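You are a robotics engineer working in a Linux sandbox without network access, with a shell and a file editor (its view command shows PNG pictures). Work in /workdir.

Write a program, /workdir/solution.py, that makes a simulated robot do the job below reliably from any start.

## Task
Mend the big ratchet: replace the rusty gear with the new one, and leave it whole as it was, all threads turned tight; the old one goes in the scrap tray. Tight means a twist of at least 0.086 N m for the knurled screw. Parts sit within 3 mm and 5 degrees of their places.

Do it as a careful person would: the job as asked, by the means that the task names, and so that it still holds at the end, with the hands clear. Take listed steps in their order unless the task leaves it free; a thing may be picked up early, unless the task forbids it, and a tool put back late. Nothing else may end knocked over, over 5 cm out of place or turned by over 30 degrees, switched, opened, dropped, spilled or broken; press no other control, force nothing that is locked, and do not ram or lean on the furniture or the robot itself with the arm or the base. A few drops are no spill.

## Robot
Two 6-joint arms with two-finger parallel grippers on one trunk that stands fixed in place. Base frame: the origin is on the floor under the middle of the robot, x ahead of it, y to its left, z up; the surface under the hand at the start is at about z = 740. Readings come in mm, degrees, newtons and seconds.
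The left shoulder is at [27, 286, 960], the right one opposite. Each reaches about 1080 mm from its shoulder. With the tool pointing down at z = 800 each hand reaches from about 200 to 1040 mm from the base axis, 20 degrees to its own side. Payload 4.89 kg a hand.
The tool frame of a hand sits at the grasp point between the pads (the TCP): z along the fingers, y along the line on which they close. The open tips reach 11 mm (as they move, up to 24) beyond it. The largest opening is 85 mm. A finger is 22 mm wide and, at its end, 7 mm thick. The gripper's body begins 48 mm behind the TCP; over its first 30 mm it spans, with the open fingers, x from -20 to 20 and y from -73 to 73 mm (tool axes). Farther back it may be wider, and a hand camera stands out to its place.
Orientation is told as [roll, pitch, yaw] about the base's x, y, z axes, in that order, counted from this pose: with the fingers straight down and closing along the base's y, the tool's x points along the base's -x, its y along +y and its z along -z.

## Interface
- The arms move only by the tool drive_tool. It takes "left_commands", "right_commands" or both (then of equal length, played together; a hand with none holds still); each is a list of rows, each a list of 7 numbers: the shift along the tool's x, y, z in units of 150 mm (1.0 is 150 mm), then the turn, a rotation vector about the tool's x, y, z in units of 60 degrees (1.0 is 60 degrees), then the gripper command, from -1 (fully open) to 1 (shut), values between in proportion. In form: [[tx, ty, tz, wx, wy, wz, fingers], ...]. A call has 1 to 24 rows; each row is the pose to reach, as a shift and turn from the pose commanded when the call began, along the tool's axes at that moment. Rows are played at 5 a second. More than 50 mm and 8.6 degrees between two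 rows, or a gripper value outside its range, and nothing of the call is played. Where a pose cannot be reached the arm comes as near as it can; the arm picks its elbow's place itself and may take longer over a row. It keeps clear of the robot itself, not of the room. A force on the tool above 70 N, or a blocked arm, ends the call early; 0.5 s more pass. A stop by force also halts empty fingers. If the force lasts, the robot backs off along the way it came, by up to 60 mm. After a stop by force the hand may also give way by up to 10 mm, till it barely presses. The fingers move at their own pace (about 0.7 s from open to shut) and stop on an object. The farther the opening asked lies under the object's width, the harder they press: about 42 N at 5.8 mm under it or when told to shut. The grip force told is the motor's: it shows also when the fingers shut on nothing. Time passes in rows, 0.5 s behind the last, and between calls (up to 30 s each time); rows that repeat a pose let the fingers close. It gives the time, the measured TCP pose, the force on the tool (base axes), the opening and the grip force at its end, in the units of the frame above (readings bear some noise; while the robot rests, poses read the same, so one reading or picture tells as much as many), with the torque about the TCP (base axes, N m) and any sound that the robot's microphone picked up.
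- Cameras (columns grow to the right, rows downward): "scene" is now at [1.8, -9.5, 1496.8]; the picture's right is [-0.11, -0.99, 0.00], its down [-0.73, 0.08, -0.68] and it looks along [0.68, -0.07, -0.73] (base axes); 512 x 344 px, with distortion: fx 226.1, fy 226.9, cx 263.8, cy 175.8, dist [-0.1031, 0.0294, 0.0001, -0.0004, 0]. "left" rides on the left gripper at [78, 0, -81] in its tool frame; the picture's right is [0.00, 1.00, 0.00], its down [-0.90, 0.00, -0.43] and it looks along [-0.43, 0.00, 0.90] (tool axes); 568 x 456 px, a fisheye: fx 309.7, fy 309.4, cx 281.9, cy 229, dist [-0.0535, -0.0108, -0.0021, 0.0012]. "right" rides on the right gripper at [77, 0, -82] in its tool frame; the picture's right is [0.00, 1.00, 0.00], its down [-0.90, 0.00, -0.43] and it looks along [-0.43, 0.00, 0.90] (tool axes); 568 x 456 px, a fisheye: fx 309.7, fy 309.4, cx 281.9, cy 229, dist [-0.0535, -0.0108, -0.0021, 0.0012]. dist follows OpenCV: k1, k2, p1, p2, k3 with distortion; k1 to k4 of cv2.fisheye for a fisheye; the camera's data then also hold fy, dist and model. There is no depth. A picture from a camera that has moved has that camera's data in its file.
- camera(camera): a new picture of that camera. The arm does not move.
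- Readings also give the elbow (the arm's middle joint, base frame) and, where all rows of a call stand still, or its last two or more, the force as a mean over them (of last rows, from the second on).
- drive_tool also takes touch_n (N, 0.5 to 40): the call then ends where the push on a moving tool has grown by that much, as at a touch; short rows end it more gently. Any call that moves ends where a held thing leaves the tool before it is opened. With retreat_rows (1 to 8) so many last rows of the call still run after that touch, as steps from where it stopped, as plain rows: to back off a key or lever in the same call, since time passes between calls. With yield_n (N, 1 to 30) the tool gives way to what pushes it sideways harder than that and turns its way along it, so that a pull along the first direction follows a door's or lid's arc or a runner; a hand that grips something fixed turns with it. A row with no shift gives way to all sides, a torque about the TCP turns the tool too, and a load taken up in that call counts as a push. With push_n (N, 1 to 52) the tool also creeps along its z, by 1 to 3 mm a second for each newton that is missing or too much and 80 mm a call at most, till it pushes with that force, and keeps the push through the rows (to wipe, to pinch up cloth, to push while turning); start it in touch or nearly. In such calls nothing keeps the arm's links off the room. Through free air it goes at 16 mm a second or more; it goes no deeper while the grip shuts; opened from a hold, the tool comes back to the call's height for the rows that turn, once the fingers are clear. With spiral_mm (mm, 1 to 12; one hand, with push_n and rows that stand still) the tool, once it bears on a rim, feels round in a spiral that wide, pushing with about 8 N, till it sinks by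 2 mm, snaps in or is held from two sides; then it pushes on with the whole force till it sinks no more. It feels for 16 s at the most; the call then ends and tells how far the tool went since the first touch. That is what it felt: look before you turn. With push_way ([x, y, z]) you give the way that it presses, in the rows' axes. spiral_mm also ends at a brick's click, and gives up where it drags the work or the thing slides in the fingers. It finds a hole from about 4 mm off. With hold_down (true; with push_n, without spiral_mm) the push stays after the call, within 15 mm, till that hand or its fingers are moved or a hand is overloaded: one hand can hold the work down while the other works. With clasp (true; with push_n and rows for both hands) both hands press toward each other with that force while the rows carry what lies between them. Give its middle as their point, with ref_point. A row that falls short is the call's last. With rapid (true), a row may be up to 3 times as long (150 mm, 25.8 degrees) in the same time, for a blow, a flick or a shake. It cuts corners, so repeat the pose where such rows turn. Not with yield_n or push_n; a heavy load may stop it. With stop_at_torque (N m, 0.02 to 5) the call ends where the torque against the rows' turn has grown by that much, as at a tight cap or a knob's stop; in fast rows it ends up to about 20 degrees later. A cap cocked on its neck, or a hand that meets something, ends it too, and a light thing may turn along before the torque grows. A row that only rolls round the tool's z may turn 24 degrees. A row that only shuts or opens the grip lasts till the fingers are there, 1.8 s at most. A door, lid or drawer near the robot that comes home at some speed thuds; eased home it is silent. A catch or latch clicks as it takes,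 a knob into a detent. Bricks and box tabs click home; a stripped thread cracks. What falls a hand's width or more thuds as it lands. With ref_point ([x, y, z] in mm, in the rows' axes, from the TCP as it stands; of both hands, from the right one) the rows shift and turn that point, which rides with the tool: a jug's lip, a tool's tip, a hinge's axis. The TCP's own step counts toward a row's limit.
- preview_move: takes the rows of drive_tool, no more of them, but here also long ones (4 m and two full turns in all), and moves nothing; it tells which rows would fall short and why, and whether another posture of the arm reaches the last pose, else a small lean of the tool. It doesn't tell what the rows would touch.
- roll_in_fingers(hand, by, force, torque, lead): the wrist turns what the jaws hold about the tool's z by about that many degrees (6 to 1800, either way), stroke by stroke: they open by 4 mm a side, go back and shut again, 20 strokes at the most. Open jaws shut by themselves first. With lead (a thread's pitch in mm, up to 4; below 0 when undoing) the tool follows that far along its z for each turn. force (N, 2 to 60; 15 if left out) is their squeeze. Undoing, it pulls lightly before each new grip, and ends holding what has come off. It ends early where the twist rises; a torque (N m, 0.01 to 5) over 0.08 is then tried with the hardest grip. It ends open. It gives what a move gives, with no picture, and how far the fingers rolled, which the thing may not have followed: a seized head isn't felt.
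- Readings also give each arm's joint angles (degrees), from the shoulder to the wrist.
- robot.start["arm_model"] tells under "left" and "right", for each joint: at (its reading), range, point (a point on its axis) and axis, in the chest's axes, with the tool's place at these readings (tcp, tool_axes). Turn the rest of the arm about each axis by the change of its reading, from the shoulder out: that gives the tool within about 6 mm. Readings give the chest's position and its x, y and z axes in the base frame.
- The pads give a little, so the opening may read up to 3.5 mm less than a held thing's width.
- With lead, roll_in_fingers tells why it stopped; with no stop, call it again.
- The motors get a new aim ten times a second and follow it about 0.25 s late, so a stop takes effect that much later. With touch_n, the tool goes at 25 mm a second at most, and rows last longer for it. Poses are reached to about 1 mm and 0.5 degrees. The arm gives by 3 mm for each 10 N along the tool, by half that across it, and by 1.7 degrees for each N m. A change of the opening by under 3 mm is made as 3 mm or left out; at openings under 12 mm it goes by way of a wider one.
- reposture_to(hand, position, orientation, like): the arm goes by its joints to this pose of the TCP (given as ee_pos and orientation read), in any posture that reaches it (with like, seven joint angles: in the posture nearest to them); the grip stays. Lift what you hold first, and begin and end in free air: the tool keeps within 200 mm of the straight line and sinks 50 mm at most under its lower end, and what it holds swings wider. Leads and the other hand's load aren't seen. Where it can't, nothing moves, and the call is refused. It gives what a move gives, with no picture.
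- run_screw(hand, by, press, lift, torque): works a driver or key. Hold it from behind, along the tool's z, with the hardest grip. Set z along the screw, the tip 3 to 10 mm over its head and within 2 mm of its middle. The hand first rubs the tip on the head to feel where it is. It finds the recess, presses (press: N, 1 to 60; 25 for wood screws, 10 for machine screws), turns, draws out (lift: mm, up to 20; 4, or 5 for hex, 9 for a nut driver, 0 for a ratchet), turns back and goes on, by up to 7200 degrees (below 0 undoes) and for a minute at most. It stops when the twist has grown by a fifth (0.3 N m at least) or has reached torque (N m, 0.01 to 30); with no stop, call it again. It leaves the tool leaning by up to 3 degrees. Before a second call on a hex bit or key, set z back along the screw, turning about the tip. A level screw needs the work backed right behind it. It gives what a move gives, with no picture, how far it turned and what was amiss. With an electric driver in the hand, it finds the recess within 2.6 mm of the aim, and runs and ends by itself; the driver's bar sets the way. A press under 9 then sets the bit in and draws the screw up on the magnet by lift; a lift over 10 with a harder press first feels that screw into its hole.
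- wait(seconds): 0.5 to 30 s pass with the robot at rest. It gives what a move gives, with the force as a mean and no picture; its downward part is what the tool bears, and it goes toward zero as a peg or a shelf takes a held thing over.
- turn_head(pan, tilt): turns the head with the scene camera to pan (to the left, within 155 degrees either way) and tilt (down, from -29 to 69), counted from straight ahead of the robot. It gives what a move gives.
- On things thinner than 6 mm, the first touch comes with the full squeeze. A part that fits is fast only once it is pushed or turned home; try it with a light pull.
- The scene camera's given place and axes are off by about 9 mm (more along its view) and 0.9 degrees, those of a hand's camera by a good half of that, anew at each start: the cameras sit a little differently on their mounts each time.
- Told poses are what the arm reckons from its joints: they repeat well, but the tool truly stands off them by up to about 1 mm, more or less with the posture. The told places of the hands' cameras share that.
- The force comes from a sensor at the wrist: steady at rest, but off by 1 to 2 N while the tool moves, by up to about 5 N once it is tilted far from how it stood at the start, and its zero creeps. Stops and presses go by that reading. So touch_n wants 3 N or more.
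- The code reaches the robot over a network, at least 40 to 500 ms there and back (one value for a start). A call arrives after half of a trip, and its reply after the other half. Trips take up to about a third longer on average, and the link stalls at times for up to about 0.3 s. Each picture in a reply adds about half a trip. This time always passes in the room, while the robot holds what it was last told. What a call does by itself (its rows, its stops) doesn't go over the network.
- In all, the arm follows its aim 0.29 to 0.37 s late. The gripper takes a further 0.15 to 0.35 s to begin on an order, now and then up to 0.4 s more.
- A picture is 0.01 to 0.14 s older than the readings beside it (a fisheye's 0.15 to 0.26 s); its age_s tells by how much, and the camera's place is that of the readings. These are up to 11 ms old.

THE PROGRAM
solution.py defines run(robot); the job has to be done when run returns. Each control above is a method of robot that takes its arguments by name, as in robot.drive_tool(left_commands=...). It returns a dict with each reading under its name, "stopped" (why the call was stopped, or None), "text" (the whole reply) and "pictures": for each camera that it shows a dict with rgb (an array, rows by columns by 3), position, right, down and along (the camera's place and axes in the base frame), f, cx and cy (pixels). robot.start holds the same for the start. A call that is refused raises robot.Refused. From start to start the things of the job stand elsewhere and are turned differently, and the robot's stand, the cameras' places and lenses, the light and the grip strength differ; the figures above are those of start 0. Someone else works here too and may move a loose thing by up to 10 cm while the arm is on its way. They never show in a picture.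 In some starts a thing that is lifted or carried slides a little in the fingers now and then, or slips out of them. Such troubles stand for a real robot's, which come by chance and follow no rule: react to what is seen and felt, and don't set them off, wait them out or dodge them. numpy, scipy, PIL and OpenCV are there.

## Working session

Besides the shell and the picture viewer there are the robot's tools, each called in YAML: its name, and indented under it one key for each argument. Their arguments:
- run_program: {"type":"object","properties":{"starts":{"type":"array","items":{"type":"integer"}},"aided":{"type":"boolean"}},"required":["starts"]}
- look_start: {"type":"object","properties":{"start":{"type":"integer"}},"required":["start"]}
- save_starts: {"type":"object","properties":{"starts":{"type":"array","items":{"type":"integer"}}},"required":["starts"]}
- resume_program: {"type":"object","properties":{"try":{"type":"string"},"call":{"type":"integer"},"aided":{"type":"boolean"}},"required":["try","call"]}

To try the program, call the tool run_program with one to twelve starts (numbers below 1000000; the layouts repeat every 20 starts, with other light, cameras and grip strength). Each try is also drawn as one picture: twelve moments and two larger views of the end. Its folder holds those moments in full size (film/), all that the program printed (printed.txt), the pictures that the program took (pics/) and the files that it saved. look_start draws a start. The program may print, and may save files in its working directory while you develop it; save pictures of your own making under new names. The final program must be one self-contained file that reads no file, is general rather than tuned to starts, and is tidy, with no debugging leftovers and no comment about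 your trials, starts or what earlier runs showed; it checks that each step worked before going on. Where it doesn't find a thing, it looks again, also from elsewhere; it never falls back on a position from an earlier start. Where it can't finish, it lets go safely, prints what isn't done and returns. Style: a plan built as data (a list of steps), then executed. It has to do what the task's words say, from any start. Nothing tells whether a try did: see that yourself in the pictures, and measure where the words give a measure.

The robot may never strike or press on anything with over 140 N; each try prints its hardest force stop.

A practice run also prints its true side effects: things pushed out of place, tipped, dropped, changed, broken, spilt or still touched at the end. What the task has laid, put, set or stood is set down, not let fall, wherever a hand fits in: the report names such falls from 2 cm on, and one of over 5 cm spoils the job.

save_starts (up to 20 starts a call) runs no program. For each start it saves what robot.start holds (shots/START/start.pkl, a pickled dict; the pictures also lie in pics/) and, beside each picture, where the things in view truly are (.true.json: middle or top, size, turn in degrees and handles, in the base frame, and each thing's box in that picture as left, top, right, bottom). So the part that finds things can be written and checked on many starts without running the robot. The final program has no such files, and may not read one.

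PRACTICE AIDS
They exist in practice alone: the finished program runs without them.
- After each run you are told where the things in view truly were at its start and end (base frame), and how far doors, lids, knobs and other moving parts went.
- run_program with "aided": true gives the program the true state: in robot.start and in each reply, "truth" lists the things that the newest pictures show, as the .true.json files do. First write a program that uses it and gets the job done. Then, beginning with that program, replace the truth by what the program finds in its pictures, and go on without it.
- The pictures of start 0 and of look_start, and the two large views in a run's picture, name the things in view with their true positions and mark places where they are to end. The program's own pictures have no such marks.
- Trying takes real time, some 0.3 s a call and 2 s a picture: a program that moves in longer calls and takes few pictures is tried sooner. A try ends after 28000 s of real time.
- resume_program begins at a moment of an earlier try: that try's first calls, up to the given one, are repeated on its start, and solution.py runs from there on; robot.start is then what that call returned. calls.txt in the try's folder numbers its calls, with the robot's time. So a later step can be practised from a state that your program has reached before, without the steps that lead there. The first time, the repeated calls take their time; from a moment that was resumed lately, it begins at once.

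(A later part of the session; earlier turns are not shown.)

run_program:
  starts: [152,153,154,155,156,157,158,159]

```text
start 152: the program ran to its end; ended at 763 s after 428 calls; force stops 0; side effects: none; picture: runs/062_start152/film.png
truly, at the start (base frame, mm): new gear middle [512.0, -26.0, 771.0], turned -171.0 degrees; ratchet cover middle [730.0, -27.0, 797.0], turned -90.0 degrees; knurled screw middle [730.0, -43.0, 796.0], turned -90.0 degrees; knurled screw middle [730.0, -80.0, 796.0], turned -90.0 degrees; rusty gear middle [730.0, 10.0, 794.0], turned -90.0 degrees; scrap top [745.0, 234.0, 744.0], turned -53.0 degrees; screw block middle [615.0, -240.0, 750.0], turned -90.0 degrees; scrap tray middle [745.0, 234.0, 756.0], turned -53.0 degrees; gear block middle [605.0, -120.0, 746.0], turned -90.0 degrees
truly, at the end (base frame, mm): new gear middle [730.0, 10.0, 795.0], turned -180.0 degrees; ratchet cover middle [730.0, -27.0, 797.0], turned -90.0 degrees; knurled screw middle [730.0, -43.0, 796.0], turned -168.0 degrees; knurled screw middle [730.0, -80.0, 796.0], turned -168.0 degrees; rusty gear middle [746.0, 235.0, 775.0], turned -90.0 degrees; scrap top [745.0, 234.0, 744.0], turned -53.0 degrees; screw block middle [615.0, -240.0, 750.0], turned -90.0 degrees; scrap tray middle [745.0, 234.0, 756.0], turned -53.0 degrees; gear block middle [605.0, -120.0, 746.0], turned -90.0 degrees
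The ratchet is mended, and the rusty gear is in the scrap tray.

start 153: the program ran to its end; ended at 751 s after 400 calls; force stops 0; side effects: none; picture: runs/062_start153/film.png
truly, at the start (base frame, mm): new gear middle [607.0, 2.0, 771.0], turned 83.0 degrees; ratchet cover middle [730.0, -27.0, 797.0], turned -90.0 degrees; knurled screw middle [730.0, -43.0, 796.0], turned -90.0 degrees; knurled screw middle [730.0, -80.0, 796.0], turned -90.0 degrees; rusty gear middle [730.0, 10.0, 794.0], turned -90.0 degrees; scrap top [734.0, 216.0, 744.0], turned -95.0 degrees; screw block middle [615.0, -240.0, 750.0], turned -90.0 degrees; gear block middle [605.0, -120.0, 746.0], turned -90.0 degrees; scrap tray middle [734.0, 216.0, 756.0], turned -95.0 degrees; leaflet middle [937.0, -63.0, 873.0], turned -96.0 degrees
truly, at the end (base frame, mm): new gear middle [730.0, 10.0, 795.0], turned 90.0 degrees; ratchet cover middle [730.0, -27.0, 797.0], turned -90.0 degrees; knurled screw middle [730.0, -43.0, 796.0], turned -167.0 degrees; knurled screw middle [730.0, -80.0, 796.0], turned -168.0 degrees; rusty gear middle [735.0, 217.0, 775.0], turned -90.0 degrees; scrap top [734.0, 216.0, 744.0], turned -95.0 degrees; screw block middle [615.0, -240.0, 750.0], turned -90.0 degrees; scrap tray middle [734.0, 216.0, 756.0], turned -95.0 degrees; gear block middle [605.0, -120.0, 746.0], turned -90.0 degrees
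The ratchet is mended, and the rusty gear is in the scrap tray.

start 154: the program ran to its end; ended at 803 s after 428 calls; force stops 0; side effects: none; picture: runs/062_start154/film.png
truly, at the start (base frame, mm): new gear middle [761.0, 5.0, 771.0], turned 55.0 degrees; ratchet cover middle [680.0, 73.0, 797.0], turned -90.0 degrees; knurled screw middle [680.0, 57.0, 796.0], turned -90.0 degrees; knurled screw middle [680.0, 20.0, 796.0], turned -90.0 degrees; rusty gear middle [680.0, 110.0, 794.0], turned -90.0 degrees; scrap top [651.0, 303.0, 744.0], turned -112.0 degrees; screw block middle [565.0, -140.0, 750.0], turned -90.0 degrees; scrap tray middle [651.0, 303.0, 756.0], turned -112.0 degrees; gear block middle [555.0, -20.0, 746.0], turned -90.0 degrees; leaflet middle [922.0, 6.0, 873.0], turned -91.0 degrees
truly, at the end (base frame, mm): new gear middle [680.0, 110.0, 795.0], turned 90.0 degrees; ratchet cover middle [680.0, 72.0, 797.0], turned -90.0 degrees; knurled screw middle [680.0, 57.0, 796.0], turned -167.0 degrees; knurled screw middle [680.0, 20.0, 796.0], turned -167.0 degrees; rusty gear middle [652.0, 303.0, 775.0], turned -90.0 degrees; scrap top [651.0, 303.0, 744.0], turned -112.0 degrees; scrap tray middle [651.0, 303.0, 756.0], turned -112.0 degrees; screw block middle [565.0, -140.0, 750.0], turned -90.0 degrees
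The ratchet is mended, and the rusty gear is in the scrap tray.

start 155: the program ran to its end; ended at 734 s after 432 calls; force stops 0; side effects: none; picture: runs/062_start155/film.png
truly, at the start (base frame, mm): new gear middle [665.0, -174.0, 779.0], turned -74.0 degrees; ratchet cover middle [780.0, -77.0, 797.0], turned -90.0 degrees; knurled screw middle [780.0, -93.0, 796.0], turned -90.0 degrees; knurled screw middle [780.0, -130.0, 796.0], turned -90.0 degrees; rusty gear middle [780.0, -40.0, 794.0], turned -90.0 degrees; scrap top [636.0, 10.0, 744.0], turned 91.0 degrees; screw block middle [665.0, -290.0, 750.0], turned -90.0 degrees; scrap tray middle [636.0, 10.0, 756.0], turned 91.0 degrees; gear block middle [665.0, -174.0, 746.0], turned -74.0 degrees
truly, at the end (base frame, mm): new gear middle [780.0, -40.0, 795.0], turned -89.0 degrees; ratchet cover middle [780.0, -77.0, 797.0], turned -90.0 degrees; knurled screw middle [780.0, -93.0, 796.0], turned -168.0 degrees; knurled screw middle [780.0, -130.0, 796.0], turned -161.0 degrees; rusty gear middle [635.0, 10.0, 775.0], turned -90.0 degrees; scrap top [636.0, 10.0, 744.0], turned 91.0 degrees; screw block middle [665.0, -290.0, 750.0], turned -90.0 degrees; gear block middle [665.0, -174.0, 746.0], turned -74.0 degrees
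The ratchet is mended, and the rusty gear is in the scrap tray.

start 156: the program ran to its end; ended at 693 s after 433 calls; force stops 0; side effects: none; picture: runs/062_start156/film.png
truly, at the start (base frame, mm): new gear middle [598.0, 14.0, 771.0], turned 7.0 degrees; ratchet cover middle [780.0, -27.0, 797.0], turned -90.0 degrees; knurled screw middle [780.0, -43.0, 796.0], turned -90.0 degrees; knurled screw middle [780.0, -80.0, 796.0], turned -90.0 degrees; rusty gear middle [780.0, 10.0, 794.0], turned -90.0 degrees; scrap top [688.0, 188.0, 744.0], turned -71.0 degrees; screw block middle [665.0, -240.0, 750.0], turned -90.0 degrees; scrap tray middle [688.0, 188.0, 756.0], turned -71.0 degrees; gear block middle [655.0, -120.0, 746.0], turned -90.0 degrees
truly, at the end (base frame, mm): new gear middle [781.0, 10.0, 795.0], turned 0.0 degrees; ratchet cover middle [781.0, -27.0, 797.0], turned -90.0 degrees; knurled screw middle [780.0, -43.0, 796.0], turned -121.0 degrees; knurled screw middle [780.0, -80.0, 796.0], turned -170.0 degrees; rusty gear middle [689.0, 188.0, 775.0], turned -90.0 degrees; scrap top [688.0, 188.0, 744.0], turned -71.0 degrees; screw block middle [665.0, -240.0, 750.0], turned -90.0 degrees; scrap tray middle [688.0, 188.0, 756.0], turned -71.0 degrees; gear block middle [655.0, -120.0, 746.0], turned -90.0 degrees
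The ratchet is mended, and the rusty gear is in the scrap tray.

start 157: the program ran to its end; ended at 712 s after 413 calls; force stops 0; side effects: none; picture: runs/062_start157/film.png
truly, at the start (base frame, mm): new gear middle [662.0, -11.0, 771.0], turned 135.0 degrees; ratchet cover middle [780.0, -127.0, 797.0], turned -90.0 degrees; knurled screw middle [780.0, -143.0, 796.0], turned -90.0 degrees; knurled screw middle [780.0, -180.0, 796.0], turned -90.0 degrees; rusty gear middle [780.0, -90.0, 794.0], turned -90.0 degrees; scrap top [895.0, 107.0, 744.0], turned -74.0 degrees; screw block middle [665.0, -340.0, 750.0], turned -90.0 degrees; gear block middle [655.0, -220.0, 746.0], turned -90.0 degrees; leaflet middle [1006.0, -252.0, 873.0], turned -95.0 degrees
truly, at the end (base frame, mm): new gear middle [780.0, -90.0, 795.0], turned 90.0 degrees; ratchet cover middle [780.0, -127.0, 797.0], turned -90.0 degrees; knurled screw middle [780.0, -143.0, 796.0], turned -168.0 degrees; knurled screw middle [780.0, -180.0, 796.0], turned -163.0 degrees; rusty gear middle [894.0, 109.0, 775.0], turned -90.0 degrees; scrap top [895.0, 107.0, 744.0], turned -74.0 degrees; screw block middle [665.0, -340.0, 750.0], turned -90.0 degrees; gear block middle [655.0, -220.0, 746.0], turned -90.0 degrees
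The ratchet is mended, and the rusty gear is in the scrap tray.

start 158: the program ran to its end; ended at 913 s after 432 calls; force stops 0; side effects: none; picture: runs/062_start158/film.png
truly, at the start (base frame, mm): new gear middle [809.0, 4.0, 771.0], turned 55.0 degrees; ratchet cover middle [730.0, -27.0, 797.0], turned -90.0 degrees; knurled screw middle [730.0, -43.0, 796.0], turned -90.0 degrees; knurled screw middle [730.0, -80.0, 796.0], turned -90.0 degrees; rusty gear middle [730.0, 10.0, 794.0], turned -90.0 degrees; scrap top [661.0, 157.0, 744.0], turned -100.0 degrees; screw block middle [615.0, -240.0, 750.0], turned -90.0 degrees; gear block middle [605.0, -120.0, 746.0], turned -90.0 degrees; scrap tray middle [661.0, 157.0, 756.0], turned -100.0 degrees
truly, at the end (base frame, mm): new gear middle [730.0, 11.0, 795.0], turned 90.0 degrees; ratchet cover middle [730.0, -26.0, 797.0], turned -89.0 degrees; knurled screw middle [730.0, -43.0, 796.0], turned -166.0 degrees; knurled screw middle [730.0, -80.0, 796.0], turned -165.0 degrees; rusty gear middle [662.0, 158.0, 775.0], turned -90.0 degrees; scrap top [661.0, 157.0, 744.0], turned -100.0 degrees; screw block middle [615.0, -240.0, 750.0], turned -90.0 degrees; scrap tray middle [661.0, 157.0, 756.0], turned -100.0 degrees; gear block middle [605.0, -120.0, 746.0], turned -90.0 degrees
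The ratchet is mended, and the rusty gear is in the scrap tray.

start 159: the program ran to its end; ended at 674 s after 429 calls; force stops 0; side effects: none; picture: runs/062_start159/film.png
truly, at the start (base frame, mm): new gear middle [567.0, 46.0, 771.0], turned -144.0 degrees; ratchet cover middle [730.0, 23.0, 797.0], turned -90.0 degrees; knurled screw middle [730.0, 7.0, 796.0], turned -90.0 degrees; knurled screw middle [730.0, -30.0, 796.0], turned -90.0 degrees; rusty gear middle [730.0, 60.0, 794.0], turned -90.0 degrees; scrap top [626.0, 275.0, 744.0], turned -85.0 degrees; screw block middle [615.0, -190.0, 750.0], turned -90.0 degrees; scrap tray middle [626.0, 275.0, 756.0], turned -85.0 degrees; gear block middle [605.0, -70.0, 746.0], turned -90.0 degrees; leaflet middle [960.0, -19.0, 873.0], turned -97.0 degrees
truly, at the end (base frame, mm): new gear middle [730.0, 60.0, 794.0], turned -180.0 degrees; ratchet cover middle [730.0, 22.0, 797.0], turned -90.0 degrees; knurled screw middle [730.0, 7.0, 796.0], turned -164.0 degrees; knurled screw middle [730.0, -30.0, 796.0], turned 53.0 degrees; rusty gear middle [626.0, 276.0, 775.0], turned -90.0 degrees; scrap top [626.0, 275.0, 744.0], turned -85.0 degrees; scrap tray middle [626.0, 275.0, 756.0], turned -85.0 degrees; screw block middle [615.0, -190.0, 750.0], turned -90.0 degrees; gear block middle [605.0, -70.0, 746.0], turned -90.0 degrees
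The ratchet is mended, and the rusty gear is in the scrap tray.
```

```bash
cd /workdir; cmp solution.py dev/solution_060.py && cmp solution.py runs/062_start159/solution.py && echo "final = tested"; grep -n "^import\|^from" solution.py; tail -32 solution.py | head -5; python3 - <<'E'
import cv2,numpy as np,glob
ims=[]
for d in sorted(glob.glob('runs/06[02]_start*')):
    f=sorted(glob.glob(d+'/pics/*_right.png'),key=lambda f:int(f.split('/')[-1].split('_')[0]))[-1]
    im=cv2.imread(f); im=(255*(im/255.)**0.7).astype(np.uint8)[110:290,170:480].copy(); cv2.putText(im,d[-3:],(5,16),0,0.55,(0,255,255),1); ims.append(im)
cv2.imwrite('pics/m.png',np.vstack([np.hstack(ims[k:k+5]) for k in range(0,20,5)]))
E
```

```text
final = tested
6:import contextlib
7:from collections import namedtuple
9:import cv2
10:import numpy as np
11:from scipy import ndimage, optimize
12:from scipy.spatial.transform import Rotation
    ("fit the new gear", fit_new_gear),
    ("put on the cover", put_on_cover),
    ("start the inner screw", start_screw, "inner"),
    ("start the outer screw", start_screw, "outer"),
    ("tighten the outer screw", tighten_screw, "outer"),
```

View /workdir/pics/m.png

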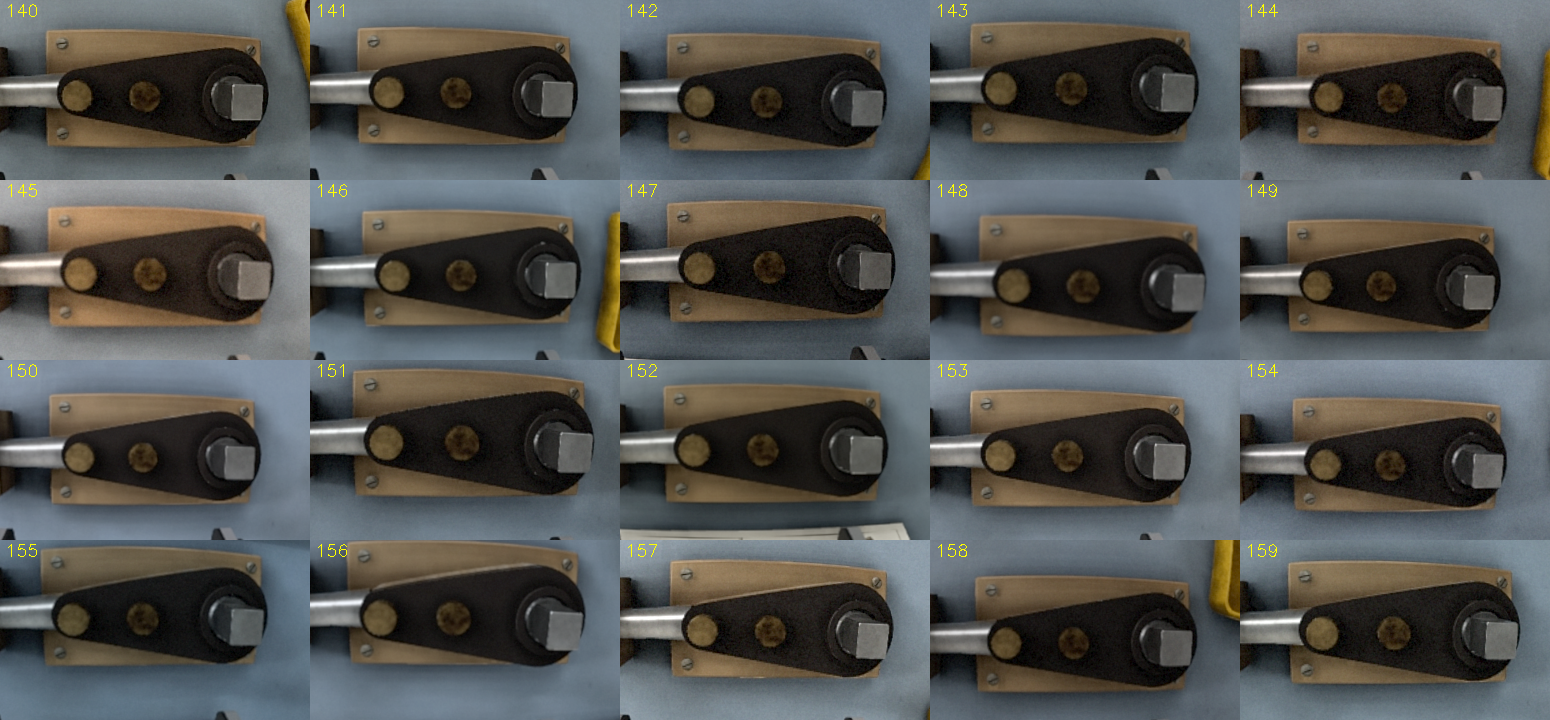

